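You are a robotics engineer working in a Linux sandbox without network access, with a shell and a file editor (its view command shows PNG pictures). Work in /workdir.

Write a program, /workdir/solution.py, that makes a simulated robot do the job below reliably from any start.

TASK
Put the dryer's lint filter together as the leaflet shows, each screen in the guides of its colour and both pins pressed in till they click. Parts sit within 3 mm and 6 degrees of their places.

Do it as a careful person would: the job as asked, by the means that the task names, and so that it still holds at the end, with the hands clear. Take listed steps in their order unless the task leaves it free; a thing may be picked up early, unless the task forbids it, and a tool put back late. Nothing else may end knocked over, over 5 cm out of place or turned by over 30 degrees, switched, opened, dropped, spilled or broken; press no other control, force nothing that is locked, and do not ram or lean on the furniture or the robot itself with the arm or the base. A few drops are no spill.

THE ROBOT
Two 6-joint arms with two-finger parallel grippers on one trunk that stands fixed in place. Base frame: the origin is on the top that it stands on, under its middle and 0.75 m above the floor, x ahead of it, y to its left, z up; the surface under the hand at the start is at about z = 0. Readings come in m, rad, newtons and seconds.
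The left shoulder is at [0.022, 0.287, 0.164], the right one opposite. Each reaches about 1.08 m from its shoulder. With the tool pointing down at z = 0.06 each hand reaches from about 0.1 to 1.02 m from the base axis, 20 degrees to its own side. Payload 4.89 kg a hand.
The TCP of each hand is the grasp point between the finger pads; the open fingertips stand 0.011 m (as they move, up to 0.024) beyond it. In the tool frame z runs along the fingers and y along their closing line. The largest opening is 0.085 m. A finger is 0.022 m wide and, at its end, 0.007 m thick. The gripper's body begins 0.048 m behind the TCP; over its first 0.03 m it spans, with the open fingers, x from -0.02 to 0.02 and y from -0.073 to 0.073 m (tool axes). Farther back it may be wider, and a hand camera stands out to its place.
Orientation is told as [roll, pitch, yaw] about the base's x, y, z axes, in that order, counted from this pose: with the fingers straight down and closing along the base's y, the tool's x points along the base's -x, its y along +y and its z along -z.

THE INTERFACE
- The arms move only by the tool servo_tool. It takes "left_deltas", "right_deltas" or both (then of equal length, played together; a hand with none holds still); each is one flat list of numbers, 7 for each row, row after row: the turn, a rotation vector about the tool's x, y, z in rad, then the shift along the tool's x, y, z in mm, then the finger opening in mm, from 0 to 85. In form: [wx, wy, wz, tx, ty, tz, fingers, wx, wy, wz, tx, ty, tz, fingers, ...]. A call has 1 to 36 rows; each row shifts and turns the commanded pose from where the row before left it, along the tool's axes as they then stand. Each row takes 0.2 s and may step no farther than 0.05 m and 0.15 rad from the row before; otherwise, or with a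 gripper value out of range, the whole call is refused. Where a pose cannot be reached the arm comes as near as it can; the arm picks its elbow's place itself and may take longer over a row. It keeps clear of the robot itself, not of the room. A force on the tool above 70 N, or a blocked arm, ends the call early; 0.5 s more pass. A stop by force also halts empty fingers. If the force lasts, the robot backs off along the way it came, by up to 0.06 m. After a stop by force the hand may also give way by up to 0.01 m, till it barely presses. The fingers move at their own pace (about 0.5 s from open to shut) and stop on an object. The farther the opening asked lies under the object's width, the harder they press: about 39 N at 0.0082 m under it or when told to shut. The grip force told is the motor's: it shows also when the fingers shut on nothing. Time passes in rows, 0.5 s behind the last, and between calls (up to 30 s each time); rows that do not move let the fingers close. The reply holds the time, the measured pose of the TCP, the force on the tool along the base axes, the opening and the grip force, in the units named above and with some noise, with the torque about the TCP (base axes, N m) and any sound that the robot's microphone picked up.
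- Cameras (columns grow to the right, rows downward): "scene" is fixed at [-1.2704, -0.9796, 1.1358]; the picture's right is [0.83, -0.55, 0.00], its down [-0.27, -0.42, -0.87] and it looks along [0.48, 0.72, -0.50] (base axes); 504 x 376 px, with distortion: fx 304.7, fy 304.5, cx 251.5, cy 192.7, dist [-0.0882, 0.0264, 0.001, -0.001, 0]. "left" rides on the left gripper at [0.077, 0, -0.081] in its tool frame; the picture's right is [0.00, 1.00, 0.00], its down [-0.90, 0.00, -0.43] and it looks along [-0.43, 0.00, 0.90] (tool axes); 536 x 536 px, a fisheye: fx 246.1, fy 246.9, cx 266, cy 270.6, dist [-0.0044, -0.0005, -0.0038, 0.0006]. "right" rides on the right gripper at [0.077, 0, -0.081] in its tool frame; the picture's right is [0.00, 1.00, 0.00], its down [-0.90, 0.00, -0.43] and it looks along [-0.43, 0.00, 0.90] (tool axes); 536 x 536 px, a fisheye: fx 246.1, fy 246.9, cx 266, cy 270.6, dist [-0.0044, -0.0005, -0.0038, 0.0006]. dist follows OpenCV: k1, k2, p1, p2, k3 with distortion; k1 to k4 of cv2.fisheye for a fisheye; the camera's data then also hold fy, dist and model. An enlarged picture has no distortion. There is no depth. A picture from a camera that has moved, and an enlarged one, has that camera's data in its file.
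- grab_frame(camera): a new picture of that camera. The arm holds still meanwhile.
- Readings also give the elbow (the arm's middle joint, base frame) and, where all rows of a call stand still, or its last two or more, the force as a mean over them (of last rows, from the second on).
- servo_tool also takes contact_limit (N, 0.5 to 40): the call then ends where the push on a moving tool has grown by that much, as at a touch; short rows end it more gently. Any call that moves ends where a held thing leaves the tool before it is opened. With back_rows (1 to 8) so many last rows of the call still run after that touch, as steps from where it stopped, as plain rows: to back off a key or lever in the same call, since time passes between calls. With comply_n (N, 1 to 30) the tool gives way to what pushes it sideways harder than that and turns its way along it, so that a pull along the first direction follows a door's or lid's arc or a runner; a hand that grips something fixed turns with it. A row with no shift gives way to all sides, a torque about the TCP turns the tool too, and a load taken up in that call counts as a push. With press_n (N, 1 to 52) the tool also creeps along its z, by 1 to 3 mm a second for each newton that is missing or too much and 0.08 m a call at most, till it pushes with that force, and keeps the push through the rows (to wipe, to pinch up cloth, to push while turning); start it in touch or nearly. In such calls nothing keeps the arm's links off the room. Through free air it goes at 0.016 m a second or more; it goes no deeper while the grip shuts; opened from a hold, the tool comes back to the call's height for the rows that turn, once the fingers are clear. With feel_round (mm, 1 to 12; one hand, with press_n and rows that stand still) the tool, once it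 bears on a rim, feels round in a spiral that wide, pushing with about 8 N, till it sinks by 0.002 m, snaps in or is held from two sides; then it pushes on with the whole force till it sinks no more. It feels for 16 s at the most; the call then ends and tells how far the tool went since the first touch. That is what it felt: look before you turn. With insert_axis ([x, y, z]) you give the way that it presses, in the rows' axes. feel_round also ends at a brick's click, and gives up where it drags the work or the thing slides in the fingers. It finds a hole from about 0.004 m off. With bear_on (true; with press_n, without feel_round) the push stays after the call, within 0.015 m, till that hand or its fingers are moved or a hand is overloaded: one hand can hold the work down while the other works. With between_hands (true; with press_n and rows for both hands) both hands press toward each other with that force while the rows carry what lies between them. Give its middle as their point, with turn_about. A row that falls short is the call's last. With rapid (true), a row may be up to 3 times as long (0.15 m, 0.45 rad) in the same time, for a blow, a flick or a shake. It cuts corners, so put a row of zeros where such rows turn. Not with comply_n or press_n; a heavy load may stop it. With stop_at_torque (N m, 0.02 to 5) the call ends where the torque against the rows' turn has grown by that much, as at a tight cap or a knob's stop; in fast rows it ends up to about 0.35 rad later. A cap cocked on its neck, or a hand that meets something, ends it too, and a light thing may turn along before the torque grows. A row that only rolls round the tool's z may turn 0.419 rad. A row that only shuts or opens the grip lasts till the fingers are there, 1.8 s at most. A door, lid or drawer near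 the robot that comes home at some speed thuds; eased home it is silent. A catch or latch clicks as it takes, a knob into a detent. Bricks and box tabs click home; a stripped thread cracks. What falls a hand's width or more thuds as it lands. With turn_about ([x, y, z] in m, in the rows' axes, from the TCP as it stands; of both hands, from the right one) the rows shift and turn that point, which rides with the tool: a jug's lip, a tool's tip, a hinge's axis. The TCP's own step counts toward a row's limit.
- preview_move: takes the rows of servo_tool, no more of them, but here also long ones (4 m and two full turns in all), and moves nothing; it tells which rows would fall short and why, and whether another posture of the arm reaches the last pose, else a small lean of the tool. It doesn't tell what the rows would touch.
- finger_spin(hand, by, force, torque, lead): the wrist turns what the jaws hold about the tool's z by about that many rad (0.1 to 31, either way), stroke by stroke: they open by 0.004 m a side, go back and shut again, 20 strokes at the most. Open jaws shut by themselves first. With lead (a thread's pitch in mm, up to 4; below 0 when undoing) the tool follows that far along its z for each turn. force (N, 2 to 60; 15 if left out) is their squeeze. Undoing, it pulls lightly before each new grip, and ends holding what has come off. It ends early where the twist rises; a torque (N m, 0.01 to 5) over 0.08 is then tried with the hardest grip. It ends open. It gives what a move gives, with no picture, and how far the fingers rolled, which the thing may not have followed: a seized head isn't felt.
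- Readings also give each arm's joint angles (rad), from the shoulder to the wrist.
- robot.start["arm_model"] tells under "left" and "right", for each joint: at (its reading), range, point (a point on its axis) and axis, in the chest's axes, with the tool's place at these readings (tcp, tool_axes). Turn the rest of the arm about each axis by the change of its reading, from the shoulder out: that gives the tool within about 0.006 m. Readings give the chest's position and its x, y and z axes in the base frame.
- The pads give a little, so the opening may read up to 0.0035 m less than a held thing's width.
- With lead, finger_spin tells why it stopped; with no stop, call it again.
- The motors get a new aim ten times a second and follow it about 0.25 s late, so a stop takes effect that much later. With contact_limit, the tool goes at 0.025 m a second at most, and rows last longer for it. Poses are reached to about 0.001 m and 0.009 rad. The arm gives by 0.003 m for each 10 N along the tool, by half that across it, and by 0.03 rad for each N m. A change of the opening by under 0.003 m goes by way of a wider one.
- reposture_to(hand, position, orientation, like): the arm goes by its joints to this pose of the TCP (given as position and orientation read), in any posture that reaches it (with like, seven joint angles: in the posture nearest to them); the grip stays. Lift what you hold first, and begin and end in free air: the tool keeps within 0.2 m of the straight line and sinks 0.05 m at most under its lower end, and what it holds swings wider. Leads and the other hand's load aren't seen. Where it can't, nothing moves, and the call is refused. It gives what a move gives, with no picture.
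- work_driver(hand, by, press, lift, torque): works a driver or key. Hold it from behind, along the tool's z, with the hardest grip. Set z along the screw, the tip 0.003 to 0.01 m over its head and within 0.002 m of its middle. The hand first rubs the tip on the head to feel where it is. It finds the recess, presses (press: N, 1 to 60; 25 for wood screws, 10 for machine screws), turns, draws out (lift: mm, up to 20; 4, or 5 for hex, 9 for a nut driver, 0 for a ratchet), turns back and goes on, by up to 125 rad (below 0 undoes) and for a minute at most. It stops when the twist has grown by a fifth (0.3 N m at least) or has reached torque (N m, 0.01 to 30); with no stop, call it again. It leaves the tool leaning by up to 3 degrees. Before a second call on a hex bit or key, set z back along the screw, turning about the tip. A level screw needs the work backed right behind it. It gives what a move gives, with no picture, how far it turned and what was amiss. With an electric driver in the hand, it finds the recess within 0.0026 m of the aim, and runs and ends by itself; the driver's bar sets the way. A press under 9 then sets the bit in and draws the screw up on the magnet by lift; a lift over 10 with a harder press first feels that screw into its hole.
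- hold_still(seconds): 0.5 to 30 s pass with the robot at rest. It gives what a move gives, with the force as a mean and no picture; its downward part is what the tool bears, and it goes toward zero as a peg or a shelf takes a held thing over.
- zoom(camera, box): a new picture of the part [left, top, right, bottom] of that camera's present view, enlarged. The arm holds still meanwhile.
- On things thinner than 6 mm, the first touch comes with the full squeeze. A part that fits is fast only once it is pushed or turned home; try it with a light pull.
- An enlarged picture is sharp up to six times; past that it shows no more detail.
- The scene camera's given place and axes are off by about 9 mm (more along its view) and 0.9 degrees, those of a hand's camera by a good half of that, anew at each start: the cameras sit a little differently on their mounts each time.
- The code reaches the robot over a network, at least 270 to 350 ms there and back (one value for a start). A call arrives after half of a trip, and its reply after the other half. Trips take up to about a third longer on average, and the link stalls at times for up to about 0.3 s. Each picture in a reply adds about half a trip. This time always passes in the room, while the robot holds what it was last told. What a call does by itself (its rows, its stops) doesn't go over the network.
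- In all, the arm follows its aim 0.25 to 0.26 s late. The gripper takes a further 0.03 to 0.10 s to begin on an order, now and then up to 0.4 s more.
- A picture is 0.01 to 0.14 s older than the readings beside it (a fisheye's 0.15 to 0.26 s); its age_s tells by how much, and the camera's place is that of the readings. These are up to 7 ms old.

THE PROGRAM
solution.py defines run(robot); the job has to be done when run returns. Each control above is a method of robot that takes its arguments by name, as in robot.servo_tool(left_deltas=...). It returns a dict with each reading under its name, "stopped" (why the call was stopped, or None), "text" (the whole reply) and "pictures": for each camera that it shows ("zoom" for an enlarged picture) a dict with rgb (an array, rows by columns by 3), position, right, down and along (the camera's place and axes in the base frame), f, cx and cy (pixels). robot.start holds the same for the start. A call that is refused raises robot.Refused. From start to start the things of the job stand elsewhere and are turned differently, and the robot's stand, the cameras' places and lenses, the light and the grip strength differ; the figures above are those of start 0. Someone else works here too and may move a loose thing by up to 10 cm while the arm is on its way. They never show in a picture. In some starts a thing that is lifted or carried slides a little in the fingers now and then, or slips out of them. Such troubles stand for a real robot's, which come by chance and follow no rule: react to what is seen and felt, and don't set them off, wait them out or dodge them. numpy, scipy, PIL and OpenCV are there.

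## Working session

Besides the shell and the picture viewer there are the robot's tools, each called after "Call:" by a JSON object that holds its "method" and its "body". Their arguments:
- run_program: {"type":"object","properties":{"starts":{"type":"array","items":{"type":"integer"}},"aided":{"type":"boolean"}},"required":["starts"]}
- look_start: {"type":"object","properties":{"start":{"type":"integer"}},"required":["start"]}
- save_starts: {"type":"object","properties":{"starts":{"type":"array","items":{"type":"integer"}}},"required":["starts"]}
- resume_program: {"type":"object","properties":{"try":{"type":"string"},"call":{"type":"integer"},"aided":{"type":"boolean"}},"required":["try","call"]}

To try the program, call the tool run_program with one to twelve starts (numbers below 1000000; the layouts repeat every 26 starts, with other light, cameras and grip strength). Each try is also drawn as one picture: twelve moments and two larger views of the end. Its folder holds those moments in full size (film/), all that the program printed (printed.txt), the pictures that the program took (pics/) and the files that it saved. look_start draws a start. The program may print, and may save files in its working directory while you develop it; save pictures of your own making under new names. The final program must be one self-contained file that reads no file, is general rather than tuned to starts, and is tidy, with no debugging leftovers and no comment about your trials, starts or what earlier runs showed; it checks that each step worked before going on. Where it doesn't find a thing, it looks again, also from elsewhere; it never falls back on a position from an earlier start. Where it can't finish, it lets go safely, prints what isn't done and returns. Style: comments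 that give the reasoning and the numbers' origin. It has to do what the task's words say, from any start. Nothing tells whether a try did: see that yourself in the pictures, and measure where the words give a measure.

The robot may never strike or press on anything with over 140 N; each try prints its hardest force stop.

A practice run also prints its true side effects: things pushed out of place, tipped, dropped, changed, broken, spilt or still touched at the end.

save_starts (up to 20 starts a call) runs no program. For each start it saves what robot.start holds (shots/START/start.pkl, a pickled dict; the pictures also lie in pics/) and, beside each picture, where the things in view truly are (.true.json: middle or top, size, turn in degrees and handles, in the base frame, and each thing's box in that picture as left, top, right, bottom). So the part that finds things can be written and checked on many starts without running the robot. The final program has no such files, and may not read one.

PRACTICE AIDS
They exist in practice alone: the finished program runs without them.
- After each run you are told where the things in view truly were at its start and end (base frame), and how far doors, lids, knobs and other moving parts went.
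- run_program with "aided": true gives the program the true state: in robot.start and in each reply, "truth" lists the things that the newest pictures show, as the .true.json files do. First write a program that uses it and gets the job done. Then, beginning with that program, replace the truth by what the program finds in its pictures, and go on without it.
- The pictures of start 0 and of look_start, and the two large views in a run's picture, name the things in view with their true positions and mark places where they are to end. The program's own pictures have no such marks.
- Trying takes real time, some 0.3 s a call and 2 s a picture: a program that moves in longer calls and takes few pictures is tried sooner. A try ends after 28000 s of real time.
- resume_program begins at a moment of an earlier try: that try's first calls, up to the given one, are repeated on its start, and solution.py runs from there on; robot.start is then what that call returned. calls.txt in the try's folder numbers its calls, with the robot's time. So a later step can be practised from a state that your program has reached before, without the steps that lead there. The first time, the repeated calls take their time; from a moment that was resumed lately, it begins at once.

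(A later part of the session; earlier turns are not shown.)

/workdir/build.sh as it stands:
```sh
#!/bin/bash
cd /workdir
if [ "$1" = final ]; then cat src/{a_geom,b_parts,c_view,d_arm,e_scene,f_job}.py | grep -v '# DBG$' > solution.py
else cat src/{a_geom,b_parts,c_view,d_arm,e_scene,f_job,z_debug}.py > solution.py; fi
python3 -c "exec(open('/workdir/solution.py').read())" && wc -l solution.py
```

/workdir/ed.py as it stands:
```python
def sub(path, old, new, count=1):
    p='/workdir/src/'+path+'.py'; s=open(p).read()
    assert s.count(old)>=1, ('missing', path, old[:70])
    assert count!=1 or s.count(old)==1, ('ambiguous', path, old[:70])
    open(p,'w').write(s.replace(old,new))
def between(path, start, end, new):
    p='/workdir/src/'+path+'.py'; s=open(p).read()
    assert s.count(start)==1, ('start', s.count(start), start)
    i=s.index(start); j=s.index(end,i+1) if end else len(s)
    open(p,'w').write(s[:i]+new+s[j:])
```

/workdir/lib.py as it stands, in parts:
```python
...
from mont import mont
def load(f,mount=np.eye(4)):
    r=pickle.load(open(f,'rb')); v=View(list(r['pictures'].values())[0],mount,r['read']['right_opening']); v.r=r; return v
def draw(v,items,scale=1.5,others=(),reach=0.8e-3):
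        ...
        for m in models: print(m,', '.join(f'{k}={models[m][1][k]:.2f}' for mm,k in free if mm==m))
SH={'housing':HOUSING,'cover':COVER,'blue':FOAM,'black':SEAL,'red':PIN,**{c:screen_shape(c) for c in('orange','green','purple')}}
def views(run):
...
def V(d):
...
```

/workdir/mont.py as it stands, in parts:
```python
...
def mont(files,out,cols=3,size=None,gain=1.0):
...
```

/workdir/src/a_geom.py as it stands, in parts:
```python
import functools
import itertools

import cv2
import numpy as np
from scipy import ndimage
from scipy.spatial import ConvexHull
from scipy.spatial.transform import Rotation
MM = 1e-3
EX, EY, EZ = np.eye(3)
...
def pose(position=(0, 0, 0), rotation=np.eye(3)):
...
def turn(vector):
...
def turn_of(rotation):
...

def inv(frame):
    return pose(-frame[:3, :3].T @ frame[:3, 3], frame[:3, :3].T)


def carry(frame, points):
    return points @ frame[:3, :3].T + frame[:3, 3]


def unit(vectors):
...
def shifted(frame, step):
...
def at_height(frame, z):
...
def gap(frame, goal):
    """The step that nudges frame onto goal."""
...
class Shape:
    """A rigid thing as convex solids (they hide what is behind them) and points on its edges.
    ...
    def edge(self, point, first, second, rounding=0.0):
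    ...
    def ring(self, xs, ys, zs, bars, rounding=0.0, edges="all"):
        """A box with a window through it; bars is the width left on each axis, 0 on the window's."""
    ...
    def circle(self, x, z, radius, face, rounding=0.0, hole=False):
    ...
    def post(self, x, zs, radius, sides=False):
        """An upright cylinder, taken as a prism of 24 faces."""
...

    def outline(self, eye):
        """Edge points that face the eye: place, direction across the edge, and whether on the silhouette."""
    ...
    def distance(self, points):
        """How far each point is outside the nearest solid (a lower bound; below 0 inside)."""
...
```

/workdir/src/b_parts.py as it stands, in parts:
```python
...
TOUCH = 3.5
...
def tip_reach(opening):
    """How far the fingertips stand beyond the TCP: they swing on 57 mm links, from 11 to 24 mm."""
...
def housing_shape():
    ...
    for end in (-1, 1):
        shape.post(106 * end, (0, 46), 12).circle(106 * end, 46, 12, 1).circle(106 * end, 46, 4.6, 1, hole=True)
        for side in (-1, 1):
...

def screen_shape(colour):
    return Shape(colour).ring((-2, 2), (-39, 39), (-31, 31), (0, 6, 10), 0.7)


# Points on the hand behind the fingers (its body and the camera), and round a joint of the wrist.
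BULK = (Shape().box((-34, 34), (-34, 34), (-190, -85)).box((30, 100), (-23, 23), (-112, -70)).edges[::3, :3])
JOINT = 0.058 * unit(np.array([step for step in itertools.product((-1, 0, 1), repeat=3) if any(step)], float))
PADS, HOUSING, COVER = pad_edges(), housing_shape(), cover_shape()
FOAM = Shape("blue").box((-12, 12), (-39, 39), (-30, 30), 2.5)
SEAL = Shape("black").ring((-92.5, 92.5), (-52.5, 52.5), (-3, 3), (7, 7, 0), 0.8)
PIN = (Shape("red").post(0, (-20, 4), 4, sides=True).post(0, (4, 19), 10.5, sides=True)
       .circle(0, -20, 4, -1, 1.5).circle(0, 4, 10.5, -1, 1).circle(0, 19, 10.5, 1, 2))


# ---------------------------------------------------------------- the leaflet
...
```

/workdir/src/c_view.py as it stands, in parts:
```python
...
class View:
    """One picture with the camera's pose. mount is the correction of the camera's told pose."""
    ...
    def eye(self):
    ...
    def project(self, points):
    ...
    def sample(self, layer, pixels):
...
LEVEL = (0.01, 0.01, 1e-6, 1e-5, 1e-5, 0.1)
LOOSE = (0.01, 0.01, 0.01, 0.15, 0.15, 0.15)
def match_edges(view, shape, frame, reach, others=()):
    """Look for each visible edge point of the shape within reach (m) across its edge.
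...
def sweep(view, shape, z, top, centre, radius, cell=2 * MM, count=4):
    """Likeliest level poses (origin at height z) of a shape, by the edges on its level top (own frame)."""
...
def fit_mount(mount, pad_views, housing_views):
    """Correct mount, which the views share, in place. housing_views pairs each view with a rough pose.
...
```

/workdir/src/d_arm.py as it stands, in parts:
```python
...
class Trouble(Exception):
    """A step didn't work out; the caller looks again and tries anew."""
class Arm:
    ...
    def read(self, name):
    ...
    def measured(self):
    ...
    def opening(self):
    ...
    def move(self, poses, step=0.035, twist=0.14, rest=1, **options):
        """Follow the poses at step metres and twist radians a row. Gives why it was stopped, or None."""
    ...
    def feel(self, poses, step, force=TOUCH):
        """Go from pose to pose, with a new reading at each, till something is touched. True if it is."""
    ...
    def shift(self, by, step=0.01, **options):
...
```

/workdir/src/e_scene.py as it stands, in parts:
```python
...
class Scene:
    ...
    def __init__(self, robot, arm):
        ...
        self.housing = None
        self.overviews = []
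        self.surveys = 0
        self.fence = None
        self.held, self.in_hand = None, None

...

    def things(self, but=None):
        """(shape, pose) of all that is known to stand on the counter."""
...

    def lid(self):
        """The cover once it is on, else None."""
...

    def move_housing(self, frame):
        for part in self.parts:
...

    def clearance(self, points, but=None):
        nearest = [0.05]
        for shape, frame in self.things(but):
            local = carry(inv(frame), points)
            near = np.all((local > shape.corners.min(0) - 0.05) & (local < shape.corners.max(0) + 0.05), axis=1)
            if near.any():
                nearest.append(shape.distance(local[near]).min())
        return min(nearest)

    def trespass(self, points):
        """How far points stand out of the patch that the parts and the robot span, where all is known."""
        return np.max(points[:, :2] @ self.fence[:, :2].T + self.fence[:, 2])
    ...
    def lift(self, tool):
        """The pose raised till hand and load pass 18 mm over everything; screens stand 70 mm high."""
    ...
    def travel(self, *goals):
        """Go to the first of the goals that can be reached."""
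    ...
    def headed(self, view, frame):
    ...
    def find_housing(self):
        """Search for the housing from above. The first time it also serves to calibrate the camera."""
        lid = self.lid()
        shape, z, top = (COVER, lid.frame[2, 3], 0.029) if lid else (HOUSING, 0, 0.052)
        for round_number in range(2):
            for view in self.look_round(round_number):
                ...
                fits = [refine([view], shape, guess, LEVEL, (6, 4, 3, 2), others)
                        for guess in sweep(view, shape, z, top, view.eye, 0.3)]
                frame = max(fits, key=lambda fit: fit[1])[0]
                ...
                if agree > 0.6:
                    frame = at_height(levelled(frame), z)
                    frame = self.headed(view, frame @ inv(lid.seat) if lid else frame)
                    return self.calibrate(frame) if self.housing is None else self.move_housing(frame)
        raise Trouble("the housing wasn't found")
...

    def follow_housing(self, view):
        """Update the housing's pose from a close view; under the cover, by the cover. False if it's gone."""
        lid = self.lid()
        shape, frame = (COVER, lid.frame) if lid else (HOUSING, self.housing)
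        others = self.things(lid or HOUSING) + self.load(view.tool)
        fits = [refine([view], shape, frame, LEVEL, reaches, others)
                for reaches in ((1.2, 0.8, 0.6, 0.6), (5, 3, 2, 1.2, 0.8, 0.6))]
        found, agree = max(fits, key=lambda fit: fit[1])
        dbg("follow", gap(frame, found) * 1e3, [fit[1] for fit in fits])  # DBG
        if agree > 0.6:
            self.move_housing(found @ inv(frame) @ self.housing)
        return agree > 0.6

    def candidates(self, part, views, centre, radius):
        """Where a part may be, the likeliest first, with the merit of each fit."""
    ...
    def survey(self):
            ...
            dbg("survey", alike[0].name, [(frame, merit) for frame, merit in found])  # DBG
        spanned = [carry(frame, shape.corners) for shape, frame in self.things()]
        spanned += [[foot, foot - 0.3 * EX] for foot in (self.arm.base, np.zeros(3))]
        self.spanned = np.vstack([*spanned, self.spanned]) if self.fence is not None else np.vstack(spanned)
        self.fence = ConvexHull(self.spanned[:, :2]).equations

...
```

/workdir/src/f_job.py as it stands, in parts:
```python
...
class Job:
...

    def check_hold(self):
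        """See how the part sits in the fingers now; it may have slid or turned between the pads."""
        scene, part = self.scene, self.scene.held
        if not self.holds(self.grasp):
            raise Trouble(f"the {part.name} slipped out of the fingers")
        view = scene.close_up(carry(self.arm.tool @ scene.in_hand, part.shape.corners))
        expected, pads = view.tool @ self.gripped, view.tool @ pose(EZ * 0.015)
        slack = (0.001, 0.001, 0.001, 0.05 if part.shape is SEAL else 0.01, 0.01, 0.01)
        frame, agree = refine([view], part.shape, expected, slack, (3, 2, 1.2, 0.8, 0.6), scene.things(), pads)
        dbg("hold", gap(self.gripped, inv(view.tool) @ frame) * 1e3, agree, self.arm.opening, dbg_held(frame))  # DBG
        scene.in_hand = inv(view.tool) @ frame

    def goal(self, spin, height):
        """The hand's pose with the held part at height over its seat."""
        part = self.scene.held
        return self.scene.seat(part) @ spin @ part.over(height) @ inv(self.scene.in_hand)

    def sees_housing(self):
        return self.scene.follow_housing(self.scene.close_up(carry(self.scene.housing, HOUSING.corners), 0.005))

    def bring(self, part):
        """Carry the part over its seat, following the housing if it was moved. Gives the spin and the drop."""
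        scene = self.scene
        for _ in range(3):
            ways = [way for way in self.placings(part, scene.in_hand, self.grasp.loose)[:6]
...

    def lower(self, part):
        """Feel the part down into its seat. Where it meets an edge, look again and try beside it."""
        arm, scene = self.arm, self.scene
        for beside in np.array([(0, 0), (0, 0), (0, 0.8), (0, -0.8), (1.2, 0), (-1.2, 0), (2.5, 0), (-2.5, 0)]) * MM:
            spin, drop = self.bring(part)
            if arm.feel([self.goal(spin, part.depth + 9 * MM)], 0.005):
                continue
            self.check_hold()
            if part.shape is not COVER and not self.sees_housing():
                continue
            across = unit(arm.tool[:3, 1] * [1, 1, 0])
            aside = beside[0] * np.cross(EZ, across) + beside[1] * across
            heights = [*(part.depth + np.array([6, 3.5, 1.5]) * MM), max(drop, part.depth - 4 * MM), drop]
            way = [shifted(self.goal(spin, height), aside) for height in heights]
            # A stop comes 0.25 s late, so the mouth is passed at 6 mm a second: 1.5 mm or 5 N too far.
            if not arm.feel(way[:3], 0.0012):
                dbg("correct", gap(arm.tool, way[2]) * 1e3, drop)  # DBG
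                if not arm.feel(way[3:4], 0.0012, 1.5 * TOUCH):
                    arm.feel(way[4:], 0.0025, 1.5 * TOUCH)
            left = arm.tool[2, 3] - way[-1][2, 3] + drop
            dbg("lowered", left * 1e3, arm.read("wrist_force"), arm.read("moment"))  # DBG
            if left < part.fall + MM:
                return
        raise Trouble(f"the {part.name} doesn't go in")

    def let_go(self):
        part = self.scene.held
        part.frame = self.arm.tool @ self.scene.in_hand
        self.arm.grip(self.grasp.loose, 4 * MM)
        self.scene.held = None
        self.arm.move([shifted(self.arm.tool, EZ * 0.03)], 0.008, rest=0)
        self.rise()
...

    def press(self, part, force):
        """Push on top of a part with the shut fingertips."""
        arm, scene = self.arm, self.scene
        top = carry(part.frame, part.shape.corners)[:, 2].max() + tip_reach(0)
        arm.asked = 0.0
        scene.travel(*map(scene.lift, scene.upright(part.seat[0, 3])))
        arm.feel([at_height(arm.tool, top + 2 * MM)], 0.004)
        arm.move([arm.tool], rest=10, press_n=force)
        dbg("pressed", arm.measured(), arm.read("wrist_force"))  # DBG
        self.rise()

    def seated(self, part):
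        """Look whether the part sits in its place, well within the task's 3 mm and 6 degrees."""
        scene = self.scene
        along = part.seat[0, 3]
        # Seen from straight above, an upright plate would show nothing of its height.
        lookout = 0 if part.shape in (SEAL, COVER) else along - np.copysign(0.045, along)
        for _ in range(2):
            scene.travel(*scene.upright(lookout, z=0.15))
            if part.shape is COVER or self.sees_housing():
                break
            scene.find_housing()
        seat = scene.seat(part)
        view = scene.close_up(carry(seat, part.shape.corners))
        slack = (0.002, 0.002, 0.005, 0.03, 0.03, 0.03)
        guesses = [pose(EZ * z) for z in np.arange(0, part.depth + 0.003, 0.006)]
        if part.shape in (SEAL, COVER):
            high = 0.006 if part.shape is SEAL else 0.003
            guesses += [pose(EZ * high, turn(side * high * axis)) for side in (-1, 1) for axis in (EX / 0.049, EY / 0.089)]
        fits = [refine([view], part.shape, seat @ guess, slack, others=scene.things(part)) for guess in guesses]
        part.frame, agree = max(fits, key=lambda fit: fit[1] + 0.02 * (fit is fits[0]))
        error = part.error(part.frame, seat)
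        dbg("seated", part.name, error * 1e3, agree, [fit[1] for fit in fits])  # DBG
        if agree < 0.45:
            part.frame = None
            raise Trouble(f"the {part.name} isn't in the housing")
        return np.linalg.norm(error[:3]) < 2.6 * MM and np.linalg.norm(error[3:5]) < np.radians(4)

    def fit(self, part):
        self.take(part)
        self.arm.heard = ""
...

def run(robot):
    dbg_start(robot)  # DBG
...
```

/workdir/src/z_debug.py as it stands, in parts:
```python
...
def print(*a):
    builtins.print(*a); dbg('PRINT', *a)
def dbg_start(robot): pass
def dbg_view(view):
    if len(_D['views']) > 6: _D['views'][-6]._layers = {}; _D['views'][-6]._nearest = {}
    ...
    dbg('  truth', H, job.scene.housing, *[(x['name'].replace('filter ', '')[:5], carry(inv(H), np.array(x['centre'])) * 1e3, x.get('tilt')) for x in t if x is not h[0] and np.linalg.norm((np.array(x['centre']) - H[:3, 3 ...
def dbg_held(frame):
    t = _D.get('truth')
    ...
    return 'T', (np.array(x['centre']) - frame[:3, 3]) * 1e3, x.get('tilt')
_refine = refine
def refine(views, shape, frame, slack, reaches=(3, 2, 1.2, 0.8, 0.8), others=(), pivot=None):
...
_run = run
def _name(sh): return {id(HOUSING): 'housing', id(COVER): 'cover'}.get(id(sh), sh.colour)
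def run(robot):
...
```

View /workdir/v/a.png

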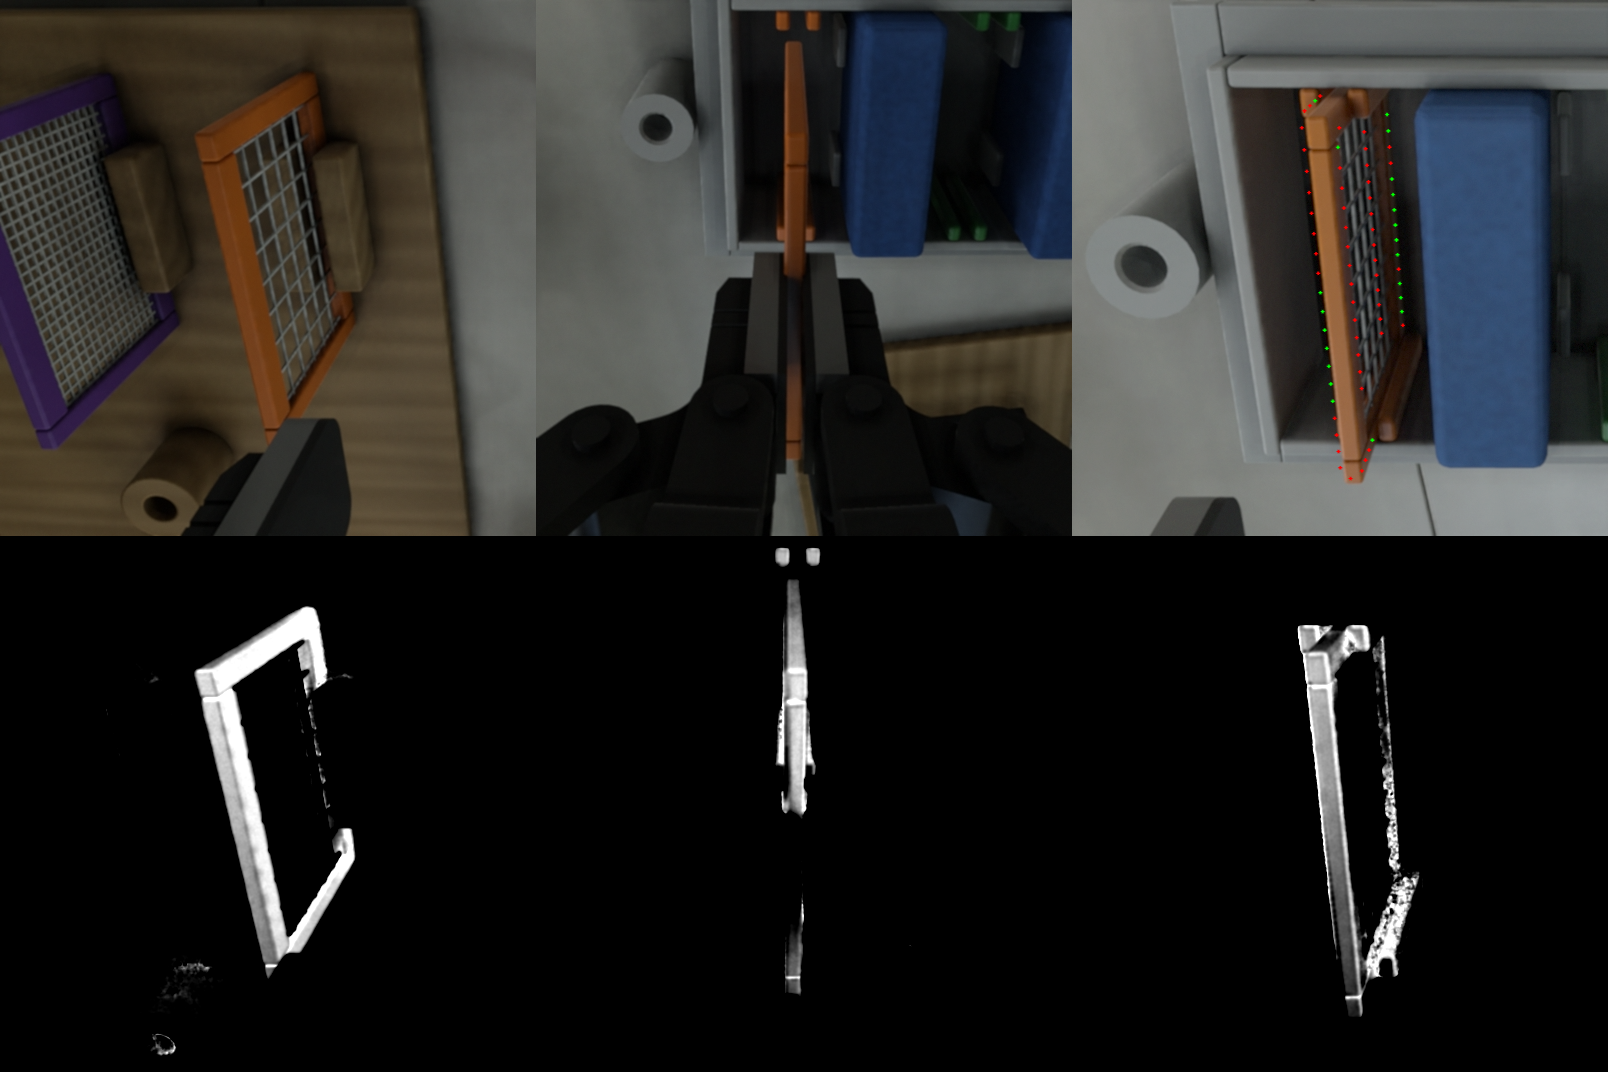

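```bash
cd /workdir && python3 - <<'E'
from ed import *
between('a_geom','def inv(frame):','def carry','')
sub('a_geom','import numpy as np\n','import numpy as np\nfrom numpy.linalg import inv\n')
E
cat > t17.py <<'E'
from lib import *
import sys
for run in sys.argv[1:]:
    D=views(run);m=D[6]['mount'].copy();hv=[]
    for i,d in enumerate(D[:52]):
        if 'housing' in d['fits'] and d['picture'].get('model')!='fisheye' and i>2:
            v=V(d);v.mount=m;T=d['fits']['housing'][0];hv.append((v,pose(T[:3,3],turn(turn_of(T)))));v.i=i
    pads=[View(V(D[i]).picture,m) for i in (4,6)]
    print(run,gap(np.eye(4),m)*1e3)
    def rep():
        for v,T in hv[:12]:
            oth=[(SH[a],b) for a,b in v.d['fits']['housing'][2]]
            f,q=refine([v],HOUSING,T,LEVEL,(2,1.2,.8,.6),oth);f2,q2=refine([v],HOUSING,T,LOOSE,(2,1.2,.8,.6),oth)
            print('  ',v.i,f[:2,3]*1e3,round(q,2),(gap(f,f2)*1e3).round(1),round(q2,2),round(np.degrees(np.arctan2(v.tool[1,1],v.tool[0,1]))))
    rep()
    fit_mount(m,pads,hv);print(gap(np.eye(4),m)*1e3)
E
python3 t17.py 011_start4;python3 show.py 011_start4:3,4,32 1.1
```

```text
011_start4 [-1.4011 -0.9694 -9.6076  1.235   5.4919 -4.4013]
   3 [271.1195  -4.9273] 0.94 [-0.  -0.2 -0.3 -2.7  1.4 -0.2] 0.94 44
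   5 [271.7867  -4.834 ] 0.89 [ 0.   0.1 -0.   2.6 -2.1 -0.5] 0.9 136
   13 [272.0259  -4.7945] 0.87 [ 0.   0.1  0.   1.5 -0.4 -0.1] 0.88 172
   15 [271.9755  -4.8137] 0.85 [-0.  -0.3  0.  -6.6 -1.1 -0.6] 0.86 173
   16 [272.0266  -4.8539] 0.89 [ 0.1  0.   0.1  2.6 -3.4 -1.2] 0.89 173
   21 [271.1898  -4.6268] 0.9 [ 0.   0.1  0.3  0.2  0.6 -0.1] 0.89 -7
   23 [271.0304  -4.4871] 0.86 [0.1 0.3 0.6 1.7 0.3 0.1] 0.87 -7
   24 [269.9579  -4.4577] 0.86 [-0.  -0.1 -0.1 -0.   2.7 -1. ] 0.86 -8
   29 [270.1559  -4.7225] 0.87 [-0.1 -0.1 -0.1 -1.6  2.7 -0.6] 0.88 -8
   31 [270.2441  -4.781 ] 0.84 [-0.  -0.2  0.1 -4.3 -0.3  0.3] 0.86 -8
   32 [269.3709  -4.5503] 0.87 [-0.   0.   0.2 -0.6  2.7 -0.7] 0.88 -8
[-1.66   -0.8413 -9.5334  2.5825  7.3554 -4.9627]
```

View /workdir/v/a.png

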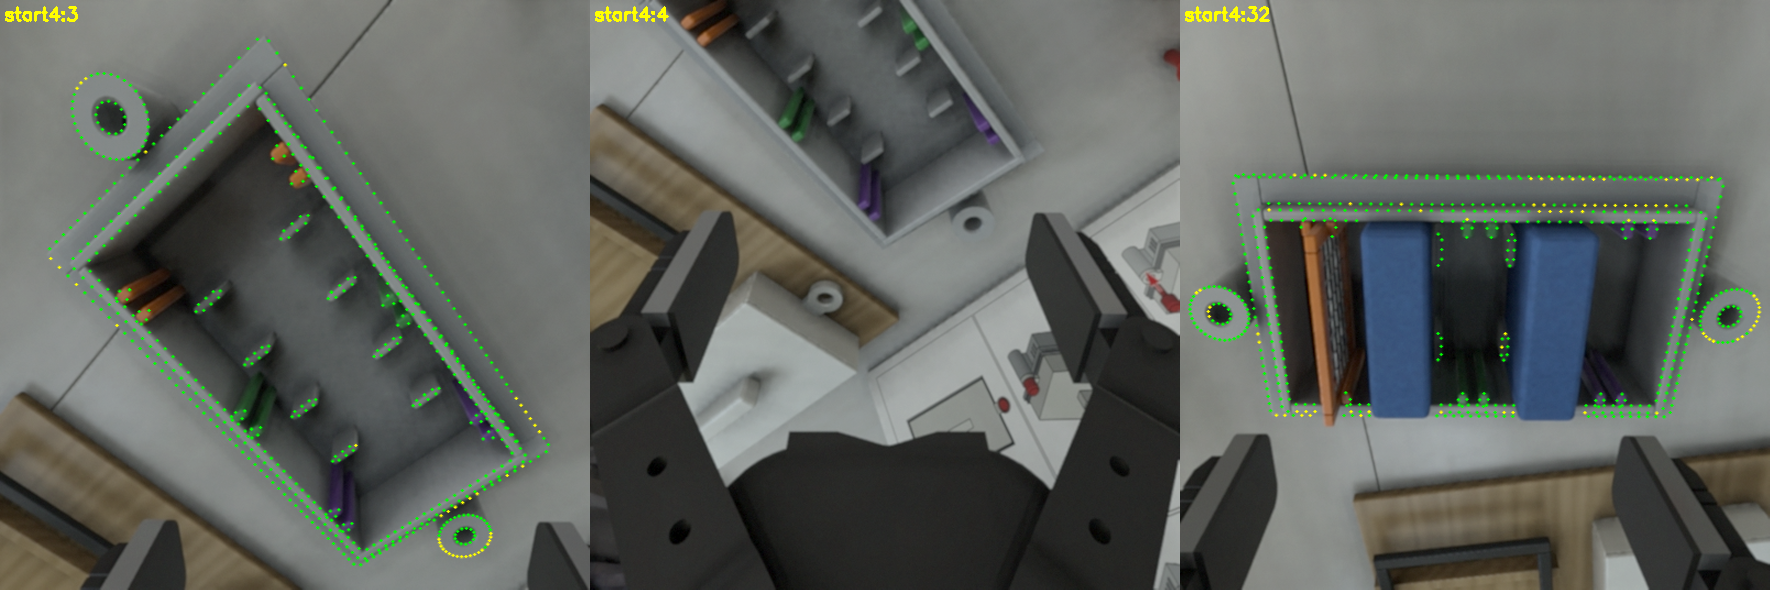

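```bash
cd /workdir && cat > t17.py <<'E'
from lib import *
D=views('011_start4');ims=[]
v=V(D[33]);H=D[32]['fits']['housing'][0];T,q,oth,_=D[33]['fits']['orange'];oth=[(SH[a],b) for a,b in oth]
f,q=refine([v],SH['orange'],H@pose([-.06,0,.038]),(0.002, 0.002, 0.005, 0.03, 0.03, 0.03),others=oth)
ims.append(draw(v,[(SH['orange'],f)],2,oth)[100:1000,300:800]);print(q,gap(H@pose([-.06,0,.038]),f)*1e3)
m=match_edges(v,SH['orange'],f,.8e-3,oth);print(np.c_[carry(inv(f),m[0])*1e3,m[2]*1e3,m[3]].round(1)[::4])
ims.append(draw(v,[(HOUSING,H)],2,oth[:-1])[100:1000,300:800])
mont(ims,'v/a.png',2)
E
python3 t17.py
```

```text
0.4358974358974359 [-0.4905  0.2328 -1.7039  1.8213 17.3673 -6.3398]
[[  0.  -38.9  30.7  -1.    0. ]
 [  2.  -24.2 -30.4  -0.    1. ]
 [  2.   -8.1 -30.4  -0.    1. ]
 [  2.    8.1 -30.4   0.    1. ]
 [  2.   24.2 -30.4  -0.1   1. ]
 [ -2.  -24.2  30.5   0.4   0. ]
 [ -2.   -8.1  30.5  -0.    1. ]
 [ -2.    8.1  30.5  -0.1   1. ]
 [ -2.   24.2  30.5   0.    1. ]
 [ -1.8  38.8  16.2  -0.1   0. ]
 [  2.  -38.5  16.2  -0.2   0. ]
 [ -2.  -30.3 -21.6  -1.3   0. ]
 [ -2.  -14.1 -21.6  -1.2   0. ]
 [ -2.    2.  -21.6  -1.2   0. ]
 [ -2.   18.2 -21.6  -1.2   0. ]
 [  2.  -14.1  21.6  -1.1   0. ]
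 [  2.    2.   21.6  -0.9   0. ]
 [  2.   18.2  21.6  -0.9   0. ]
 [  1.8  33.2  18.3   0.7   0.7]]
```

View /workdir/v/a.png

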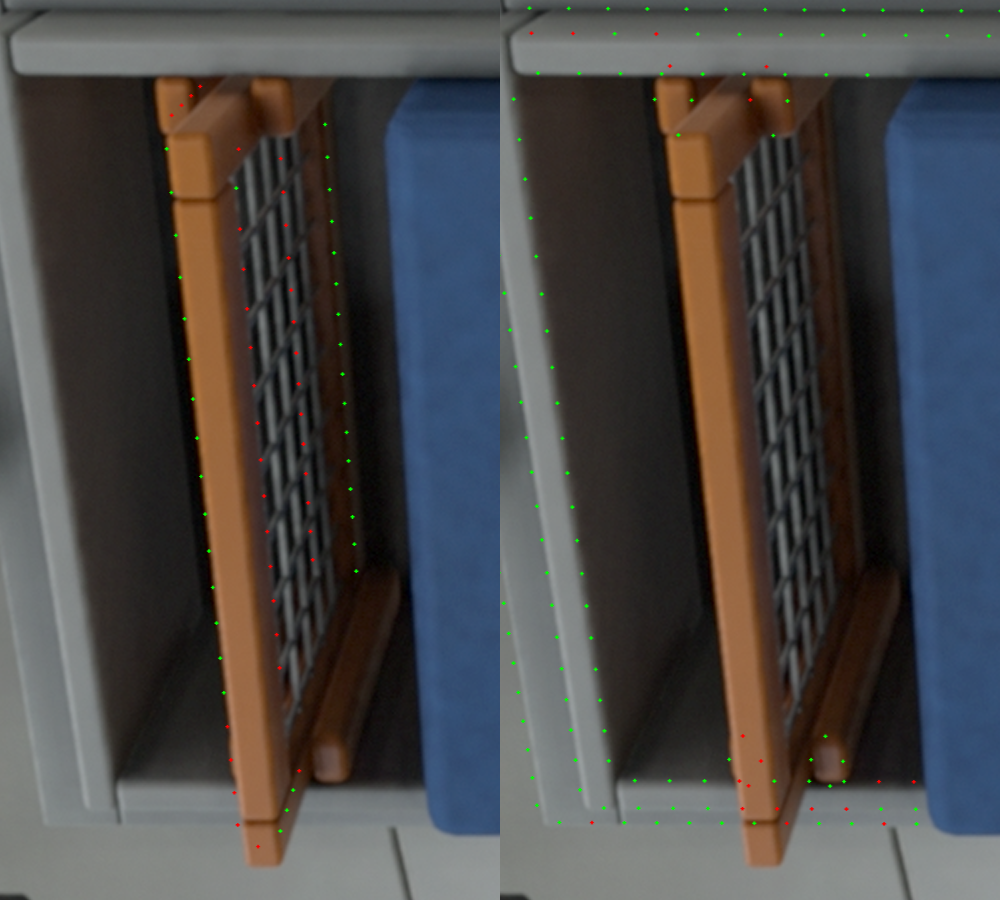

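```bash
cd /workdir && python3 - <<'E'
from ed import *
sub('a_geom','''    def outline(self, eye):''','''    def add(self, other, z):
        """Take in another shape with its origin at height z."""
        rise = EZ * z * MM
        self.solids += [(normals, offsets + normals @ rise) for normals, offsets in other.solids]
        self.corners = np.vstack([self.corners, other.corners + rise])
        self.edges = np.vstack([self.edges, other.edges + np.r_[rise, np.zeros(7)]])
        return self

    def outline(self, eye):''')
between('b_parts','def screen_shape','# Points on the hand','''def screen_shape(colour):
    shape = Shape(colour).ring((-2, 2), (-39, 39), (-31, 31), (0, 6, 10), 0.7)
    # In the fingers it is seen edge-on, where only its corners tell how it sits: they get more points.
    for x, y, z in itertools.product((-0.9, -0.4, 0.4, 0.9), (-1, 1), (-1, 1)):
        shape.edge((x, 39 * y, 31 * z), y * EY, z * EZ, 0.7)
    return shape


''')
sub('b_parts','''.circle(0, 19, 10.5, 1, 2))
''','''.circle(0, 19, 10.5, 1, 2))
CLOSED = Shape().add(HOUSING, 0).add(SEAL, 43).add(COVER, 46)
''')
sub('b_parts','shape.post(106 * end, (0, 46), 12).circle(106 * end, 46, 12, 1).circle(106 * end, 46, 4.6, 1, hole=True)',
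 'shape.post(106 * end, (0, 46), 12, sides=True)\n        shape.circle(106 * end, 46, 12, 1).circle(106 * end, 46, 4.6, 1, hole=True)')
sub('e_scene','''        self.overviews = []
''','')
sub('e_scene','''        self.fence = None
''','''        # The robot's own place is free of furniture, and so is the floor behind it.
        self.spanned = np.array([foot - back * EX for foot in (arm.base, np.zeros(3)) for back in (0, 0.3)])
        self.fence = None
''')
between('e_scene','''        spanned = [carry(frame, shape.corners) for shape, frame in self.things()]''','        self.fence = ConvexHull',
'''        self.spanned = np.vstack([self.spanned, *(carry(frame, shape.corners) for shape, frame in self.things())])
''')
between('e_scene','    def things(self','    def load','''    def shell(self):
        """The housing as it shows from outside: with the seal and the cover once that is on."""
        return CLOSED if any(part.shape is COVER and part.placed for part in self.parts) else HOUSING

    def things(self, but=None):
        """(shape, pose) of all that is known to stand on the counter, but for one part or the shell."""
        shell = self.shell()
        known = [(part.shape, part.frame) for part in self.parts
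                 if part.frame is not None and part not in (but, self.held)
                 and not (shell is CLOSED and part.placed and part.shape is not PIN)]
        return known + ([] if self.housing is None or but is shell else [(shell, self.housing)])

''')
between('e_scene','    def lid(self)','    def move_housing','')
between('e_scene','    def clearance(self','    def trespass','''    def clearance(self, points, but=None):
        """The least distance from the points to anything known, the robot's 100 mm trunk included; 40 mm at most."""
        nearest = min(0.04, np.linalg.norm(points[:, :2], axis=1).min() - 0.05)
        for shape, frame in self.things(but):
            local = (points - frame[:3, 3]) @ frame[:3, :3]
            near = np.all(np.abs(local) < shape.extent + nearest, axis=1)
            if near.any():
                nearest = min(nearest, shape.distance(local[near]).min())
        return nearest

''')
sub('a_geom','''    def outline(self, eye):''','''    @functools.cached_property
    def extent(self):
        return np.abs(self.corners).max(0)

    def outline(self, eye):''')
between('e_scene','''        lid = self.lid()
        shape, z, top''','        for round_number in range(2)','''        shape = self.shell()
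''')
sub('e_scene','sweep(view, shape, z, top, view.eye, 0.3)','sweep(view, shape, 0, 0.075 if shape is CLOSED else 0.052, view.eye, 0.3)')
sub('e_scene','''                    frame = at_height(levelled(frame), z)
                    frame = self.headed(view, frame @ inv(lid.seat) if lid else frame)
''','''                    frame = self.headed(view, at_height(levelled(frame), 0))
''')
between('e_scene','    def follow_housing','    def candidates','''    def follow_housing(self, view):
        """Update the housing's pose from a close view. False if it isn't there any more."""
        shape = self.shell()
        others = self.things(shape) + self.load(view.tool)
        fits = [refine([view], shape, self.housing, LEVEL, reaches, others)
                for reaches in ((1.2, 0.8, 0.6, 0.6), (5, 3, 2, 1.2, 0.8, 0.6))]
        found, agree = max(fits, key=lambda fit: fit[1])
        dbg("follow", gap(self.housing, found)[[0, 1, 5]] * 1e3, [fit[1] for fit in fits])  # DBG
        if agree > 0.6:
            self.move_housing(found)
        return agree > 0.6

''')
between('f_job','    def check_hold','    def goal(self','''    def check_hold(self):
        """See how the part sits in the fingers now; its weight may have drawn it down between the pads."""
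        scene, part = self.scene, self.scene.held
        if not self.holds(self.grasp):
            raise Trouble(f"the {part.name} slipped out of the fingers")
        view = scene.close_up(carry(self.arm.tool @ scene.in_hand, part.shape.corners))
        pads = view.tool @ pose(EZ * 0.015)
        slack = (0.001, 0.001, 0.001, 0.05 if part.shape is SEAL else 0.01, 0.01, 0.01)
        downs = [-EZ]
        if self.origin[2, :3] @ view.tool[2, :3] < 0.9:
            # A part that was stood up on the way may have slid at any point of that turn.
            first = view.tool[:3, :3] @ -self.origin[2, :3]
            downs += [first, unit(first - EZ)]
        slides = [np.zeros(3)] + [down * length * MM for down in downs for length in (3, 6, 9, 12)]
        fits = [refine([view], part.shape, shifted(view.tool @ self.gripped, slide), slack,
                       (3, 2, 1.2, 0.8, 0.6), scene.things(), pads) for slide in slides]
        frame, agree = max(fits, key=lambda fit: fit[1] + 0.03 * (fit is fits[0]))
        dbg("hold", gap(self.gripped, inv(view.tool) @ frame) * 1e3, [fit[1] for fit in fits], self.arm.opening, dbg_held(frame, part))  # DBG
        scene.in_hand = inv(view.tool) @ frame
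        # Unless it has slid, each fit starts from the grip again, so that their errors don't add up.
        if frame is not fits[0][0]:
            self.gripped = scene.in_hand

''')
between('f_job','    def lower(self','    def let_go','''    def lower(self, part):
        """Feel the part down into its seat. Where it meets an edge, try beside it, and then look again."""
        arm = self.arm
        # The parts have 0.7 to 1 mm of play each way, so steps of 0.9 mm miss no opening.
        cross = [(1, 0), (-1, 0), (0, 1), (0, -1)]
        wider = [(1, 1), (-1, 1), (-1, -1), (1, -1), (2, 0), (-2, 0), (3.5, 0), (-3.5, 0)]
        for pattern in ([], cross, cross + wider):
            spin, drop = self.bring(part)
            if arm.feel([self.goal(spin, part.depth + 10 * MM)], 0.005):
                arm.shift(EZ * 6 * MM)
            self.check_hold()
            if part.shape is not COVER and not self.sees_housing():
                continue
            across, mouth = unit(arm.tool[:3, 1] * [1, 1, 0]), part.depth
            for beside in 0.9 * MM * np.array([(0, 0), *pattern]):
                aside = beside[0] * np.cross(EZ, across) + beside[1] * across
                heights = [*(mouth + np.array([6, 3.5, 1.5]) * MM), max(drop, part.depth - 4 * MM), drop]
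                way = [shifted(self.goal(spin, height), aside) for height in heights]
                # A stop comes 0.25 s late, so the mouth is passed at 6 mm a second: 1.5 mm or 5 N too far.
                if not arm.feel(way[:4], 0.0012, 1.5 * TOUCH):
                    arm.feel(way[4:], 0.0025, 1.5 * TOUCH)
                left = arm.tool[2, 3] - way[-1][2, 3] + drop
                dbg("lowered", left * 1e3, drop, beside * 1e3, gap(arm.tool, way[-1]) * 1e3)  # DBG
                if left < part.fall + MM:
                    return
                if not self.holds(self.grasp):
                    break
                mouth = max(part.depth, left)
        raise Trouble(f"the {part.name} doesn't go in")

''')
between('f_job','    def press(self','def run(robot)','''    def press(self, part, force):
        """Push on top of a part with the shut fingertips. True if it then is as high as a seated one."""
        arm, scene = self.arm, self.scene
        top = part.seat[2, 3] + part.shape.extent[2] + tip_reach(0)
        arm.asked = 0.0
        scene.travel(*map(scene.lift, scene.upright(part.seat[0, 3], z=top + part.depth)))
        if not arm.feel([at_height(arm.tool, top + 6 * MM)], 0.004):
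            if not arm.feel([at_height(arm.tool, top - 4 * MM)], 0.0012):
                self.rise()
                return False
        arm.move([arm.tool], rest=10, press_n=force)
        # The arm gives by 0.3 mm for each newton, but its readings follow that.
        high = arm.tool[2, 3] - top
        dbg("pressed", high * 1e3, arm.read("wrist_force"))  # DBG
        self.rise()
        return abs(high) < 2 * MM

    def nudge(self, seal):
        """A seal that hangs on the rim stands out on its low side: push it back from there, so that it drops."""
        arm, scene = self.arm, self.scene
        local = inv(scene.housing) @ seal.frame
        sag = local[:2, 2] * np.sign(local[2, 2]) * SEAL.extent[:2]
        axis = int(np.abs(sag).argmax())
        out = np.eye(3)[axis] * np.sign(sag[axis])
        # The fingers' side, 11 mm from their middle, pushes just over the ledge and beside the pin's boss.
        end = out * (SEAL.extent[axis] + 10.5 * MM) + np.cross(EZ, out) * 0.03 + EZ * (0.0415 + tip_reach(0))
        run_up = out * (abs(local[axis, 3]) + 8 * MM)
        arm.asked = 0.0
        scene.travel(*map(scene.lift, scene.upright(*(end + run_up), across=axis == 1)))
        if not arm.feel([at_height(arm.tool, end[2])], 0.004):
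            arm.feel([shifted(arm.tool, scene.housing[:3, :3] @ -run_up)], 0.002)
        self.rise()

    def seated(self, part):
        """Look whether the part sits in its place, well within the task's 3 mm and 6 degrees."""
        scene = self.scene
        along = part.seat[0, 3]
        # Seen from straight above, an upright plate would show little of its height.
        lookout = 0 if part.shape in (SEAL, COVER) else along - np.copysign(0.02, along)
        for _ in range(2):
            scene.travel(*map(scene.lift, scene.upright(lookout, z=0.15) + scene.upright(lookout, 0, 0.15, False)))
            if part.shape is COVER or self.sees_housing():
                break
            scene.find_housing()
        seat = scene.seat(part)
        view = scene.close_up(carry(seat, part.shape.corners))
        guesses = [pose(EZ * z) for z in np.arange(0, part.depth + 0.003, 0.006)]
        if part.shape in (SEAL, COVER):
            # They may hang with any one side on the rim, which stands 12 and 6 mm over their seats.
            high = 0.006 if part.shape is SEAL else 0.003
            guesses += [pose(EZ * high, turn(side * high * axis))
                        for side in (-1, 1) for axis in (EX / 0.049, EY / 0.089)]
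        slack = (0.002, 0.002, 0.003, 0.03, 0.03, 0.03)
        fits = [refine([view], part.shape, seat @ guess, slack, others=scene.things(part)) for guess in guesses]
        frame, agree = max(fits, key=lambda fit: fit[1] + 0.02 * (fit is fits[0]))
        error = part.error(frame, seat)
        dbg("seated", part.name, error * 1e3, agree, [fit[1] for fit in fits])  # DBG
        part.frame = frame if agree > 0.5 else None
        return agree > 0.5 and np.linalg.norm(error[:3]) < 2.3 * MM and np.linalg.norm(error[3:5]) < np.radians(3)

    def secure(self, part):
        """Check a part that was let go at its place, and help it home if it needs that."""
        if part.shape is PIN:
            clicked = re.search("heard.*(snap|click)", self.arm.heard)
            home = (self.seated(part) and clicked) or self.press(part, 35)
        elif part.shape is SEAL:
            home = self.seated(part)
            for _ in range(3):
                if not home and part.frame is not None:
                    self.nudge(part)
                    home = self.seated(part)
        else:
            home = self.seated(part) or (part.shape is not COVER and self.press(part, 6))
        dbg_truth(self)  # DBG
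        if not home:
            raise Trouble(f"the {part.name} doesn't sit in its place")
        part.frame, part.placed = self.scene.seat(part), True

    # ---- the whole

    def fit(self, part):
        arm, scene = self.arm, self.scene
        if part.frame is None:
            scene.survey()
        if part.frame is None:
            raise Trouble(f"the {part.name} wasn't found")
        self.take(part)
        arm.heard = ""
        self.lower(part)
        if part.shape is PIN:
            # The catch gives at about 10 N.
            arm.move([arm.tool], rest=8, press_n=22, insert_axis=[float(x) for x in -arm.tool[2, :3]])
            dbg("pushed", arm.measured() @ scene.in_hand, arm.read("wrist_force"))  # DBG
        self.let_go()
        self.secure(part)

    def recover(self):
        """After trouble: put back what is still held, and bring the hand up."""
        scene = self.scene
        if scene.held and self.holds(self.grasp):
            scene.travel(scene.lift(self.origin))
            self.arm.feel([self.origin], 0.003)
            self.let_go()
        elif scene.held:
            scene.held.frame, scene.held = None, None
        self.rise()

    def work(self):
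        scene = self.scene
        scene.begin()
        for _ in range(len(scene.parts) + 6):
            part = next((part for part in scene.parts if not part.placed), None)
            if part is None:
                break
            try:
                self.fit(part)
            except Trouble as trouble:
                print(f"{trouble}; looking again")
                self.recover()
        self.arm.shift(EZ * 0.08, 0.03)


''')
sub('a_geom','import itertools\n','import itertools\nimport re\n')
between('z_debug','def dbg_held','_refine = refine','''def dbg_held(frame, part):
    t = [x for x in _D.get('truth') or [] if part.name.split()[0] in x['name']]
    if not t: return ''
    c = carry(frame, EZ * .0235 * (part.shape is COVER))
    x = min(t, key=lambda x: np.linalg.norm(np.array(x['centre']) - c))
    return 'T', (np.array(x['centre']) - c) * 1e3, x.get('tilt')
''')
sub('z_debug',"id(COVER): 'cover'}","id(COVER): 'cover', id(CLOSED): 'closed'}")
sub('z_debug',"    builtins.print(*a); dbg('PRINT', *a)","    dbg('PRINT', *a)\n    if a != _D.get('last'): builtins.print(*a)\n    _D['last'] = a")
E
sed -i "s/SH={'housing':HOUSING,/SH={'closed':CLOSED,'housing':HOUSING,/" lib.py; ./build.sh
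cat > t17.py <<'E'
from lib import *
def clean(T): return pose(T[:3,3],turn(turn_of(T)))
for run in ('011_start0','011_start2'):
    D=views(run)
    H=[clean(d['fits']['housing'][0]) for d in D if 'housing' in d['fits']][-1]
    for i in range(73,len(D)):
        if 'cover' in D[i]['fits']:
            v=V(D[i]);oth=[(SH[a],clean(b)) for a,b in v.d['fits']['cover'][2] if a=='red'];t=time.time()
            f,q=refine([v],CLOSED,H,LEVEL,(2,1.2,.8,.6),oth);print(run,i,(gap(H,f)[[0,1,5]]*1e3).round(2),round(q,2),round(v.d['fits']['cover'][1],2),round(time.time()-t,2))
D=views('011_start4')
for i in (28,30):
    v=V(D[i]);T=D[i]['fits']['orange'][3];oth=[(SH[a],b) for a,b in v.d['fits']['orange'][2]]
    for z in (0,3,6,9,12):
        f,q=refine([v],SH['orange'],shifted(T,-EZ*z*MM),(.001,)*3+(.01,)*3,(3,2,1.2,.8,.6),oth,v.tool@pose(EZ*.015));print(i,z,(gap(T,f)*1e3).round(1),round(q,3))
E
python3 t17.py; python3 - <<'E'
import sys;sys.path.insert(0,'/workdir')
from lib import *
for run in ('011_start0','011_start1','011_start2','011_start4'):
    D=views(run);m=D[6]['mount'].copy();m0=m.copy();hv=[]
    for i in (3,5):
        v=V(D[i]);v.mount=m;hv.append((v,v.d['fits']['housing'][0]))
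    fit_mount(m,[View(V(D[i]).picture,m) for i in (4,6)],hv);print(run,(gap(m0,m)*1e3).round(2),[round(refine([v],HOUSING,T,LEVEL)[1],2) for v,T in hv],[round(v.d['fits']['housing'][1],2) for v,T in hv])
E
```

```text
1546 solution.py
011_start0 75 [ 0.3  -0.55 -6.58] 0.93 0.94 0.08
011_start0 77 [ 0.37 -0.3  -1.48] 0.94 0.93 0.08
011_start0 78 [ 0.1   0.   -8.34] 0.93 0.87 0.08
011_start0 83 [-0.39  0.2  -9.24] 0.95 0.97 0.07
011_start0 85 [-0.21  0.16 -9.32] 0.97 0.98 0.07
011_start0 86 [ 0.36 -0.41 -6.68] 0.94 0.99 0.09
011_start2 76 [-0.66 -0.63 -0.84] 0.94 0.9 0.06
011_start2 78 [-0.09 -1.   -1.08] 0.96 0.93 0.05
011_start2 79 [ 0.16 -0.25  1.82] 0.9 0.98 0.06
011_start2 84 [ 0.56 -1.11  2.42] 0.96 0.87 0.05
011_start2 86 [ 0.12 -0.71  2.37] 0.91 0.84 0.05
28 0 [-0.7  1.3 -0.3  4.7 -0.6  6.4] 0.803
28 3 [-0.8  0.7 -3.5  2.3 -0.5  4.6] 0.864
28 6 [-0.8  0.2 -5.5  0.7  0.4  3.6] 0.894
28 9 [-0.9 -0.4 -9.7 -2.8  1.8  3.6] 0.857
28 12 [ -0.9  -1.  -10.9  -4.2   2.7   3.6] 0.871
30 0 [-0.7  1.3 -0.3  4.3 -2.9  3.5] 0.761
30 3 [-0.8  0.7 -3.2  2.4 -1.2  2.7] 0.788
30 6 [-0.8  0.1 -6.  -0.1 -0.6  3.2] 0.794
30 9 [-0.7  0.2 -9.2  0.8  0.5  4.8] 0.714
30 12 [ -0.9  -1.1 -10.9  -4.3   3.1   2.8] 0.839
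011_start0 [-0.01  0.01 -0.    0.09  0.04 -0.04] [0.92, 0.94] [0.94, 0.94]
011_start1 [-0.06  0.03 -0.03  0.42  0.41 -0.22] [0.97, 0.97] [0.97, 0.98]
011_start2 [ 0.31 -0.36  0.06 -4.69 -2.38  0.91] [0.86, 0.95] [0.71, 0.94]
011_start4 [-0.02  0.08 -0.03  0.83  0.2   0.03] [0.92, 0.89] [0.94, 0.91]
```

```bash
cd /workdir && cat > t18.py <<'E'
from lib import *
import sys
ims=[]
for run in sys.argv[1:]:
    D=views(run)
    for i,d in enumerate(D):
        for c in ('orange','green','purple'):
            if c in d['fits'] and d['op']<.006 and not (i>1 and c in D[i-2]['fits'] and D[i-2]['op']<.006):
                v=V(d);T=d['fits'][c][0];T0=d['fits'][c][3];e=carry(inv(T),v.eye);s=np.sign(e[1])
                def ang(p): p=carry(inv(T)@T0,np.array(p)*MM)-e;return np.arctan2(-s*p[1],-p[2])
                a0=ang([0,39*s,-31]);A=a0-.06+np.arange(900)*.001
                r=np.interp(A,[a0,ang([0,39*s,31]),ang([0,-39*s,31])],[np.linalg.norm(np.array(p)*MM-e) for p in ([0,39*s,-31],[0,39*s,31],[0,-39*s,31])])
                P=np.stack(np.broadcast_arrays(np.linspace(-4,4,50)[None]*MM,(e[1]-s*r*np.sin(A))[:,None],(e[2]-r*np.cos(A))[:,None]),-1)
                im=(255*(v.sample(v.rgb,v.project(carry(T,P)))[...,::-1]/255)**.6).astype('u1').copy()
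                for p in ([0,39*s,-31],[0,39*s,31],[0,33*s,31],[0,-33*s,31],[0,-39*s,31]):
                    k=int((ang(p)-A[0])*1000);cv2.line(im,(0,k),(8,k),(0,255,255),1)
                ims+=[im,np.zeros((900,6,3),'u1')]
cv2.imwrite('v/a.png',np.hstack(ims))
E
python3 t18.py 011_start4 011_start0 011_start1 011_start2 010_start1 010_start0
```

```text
(no output)
```

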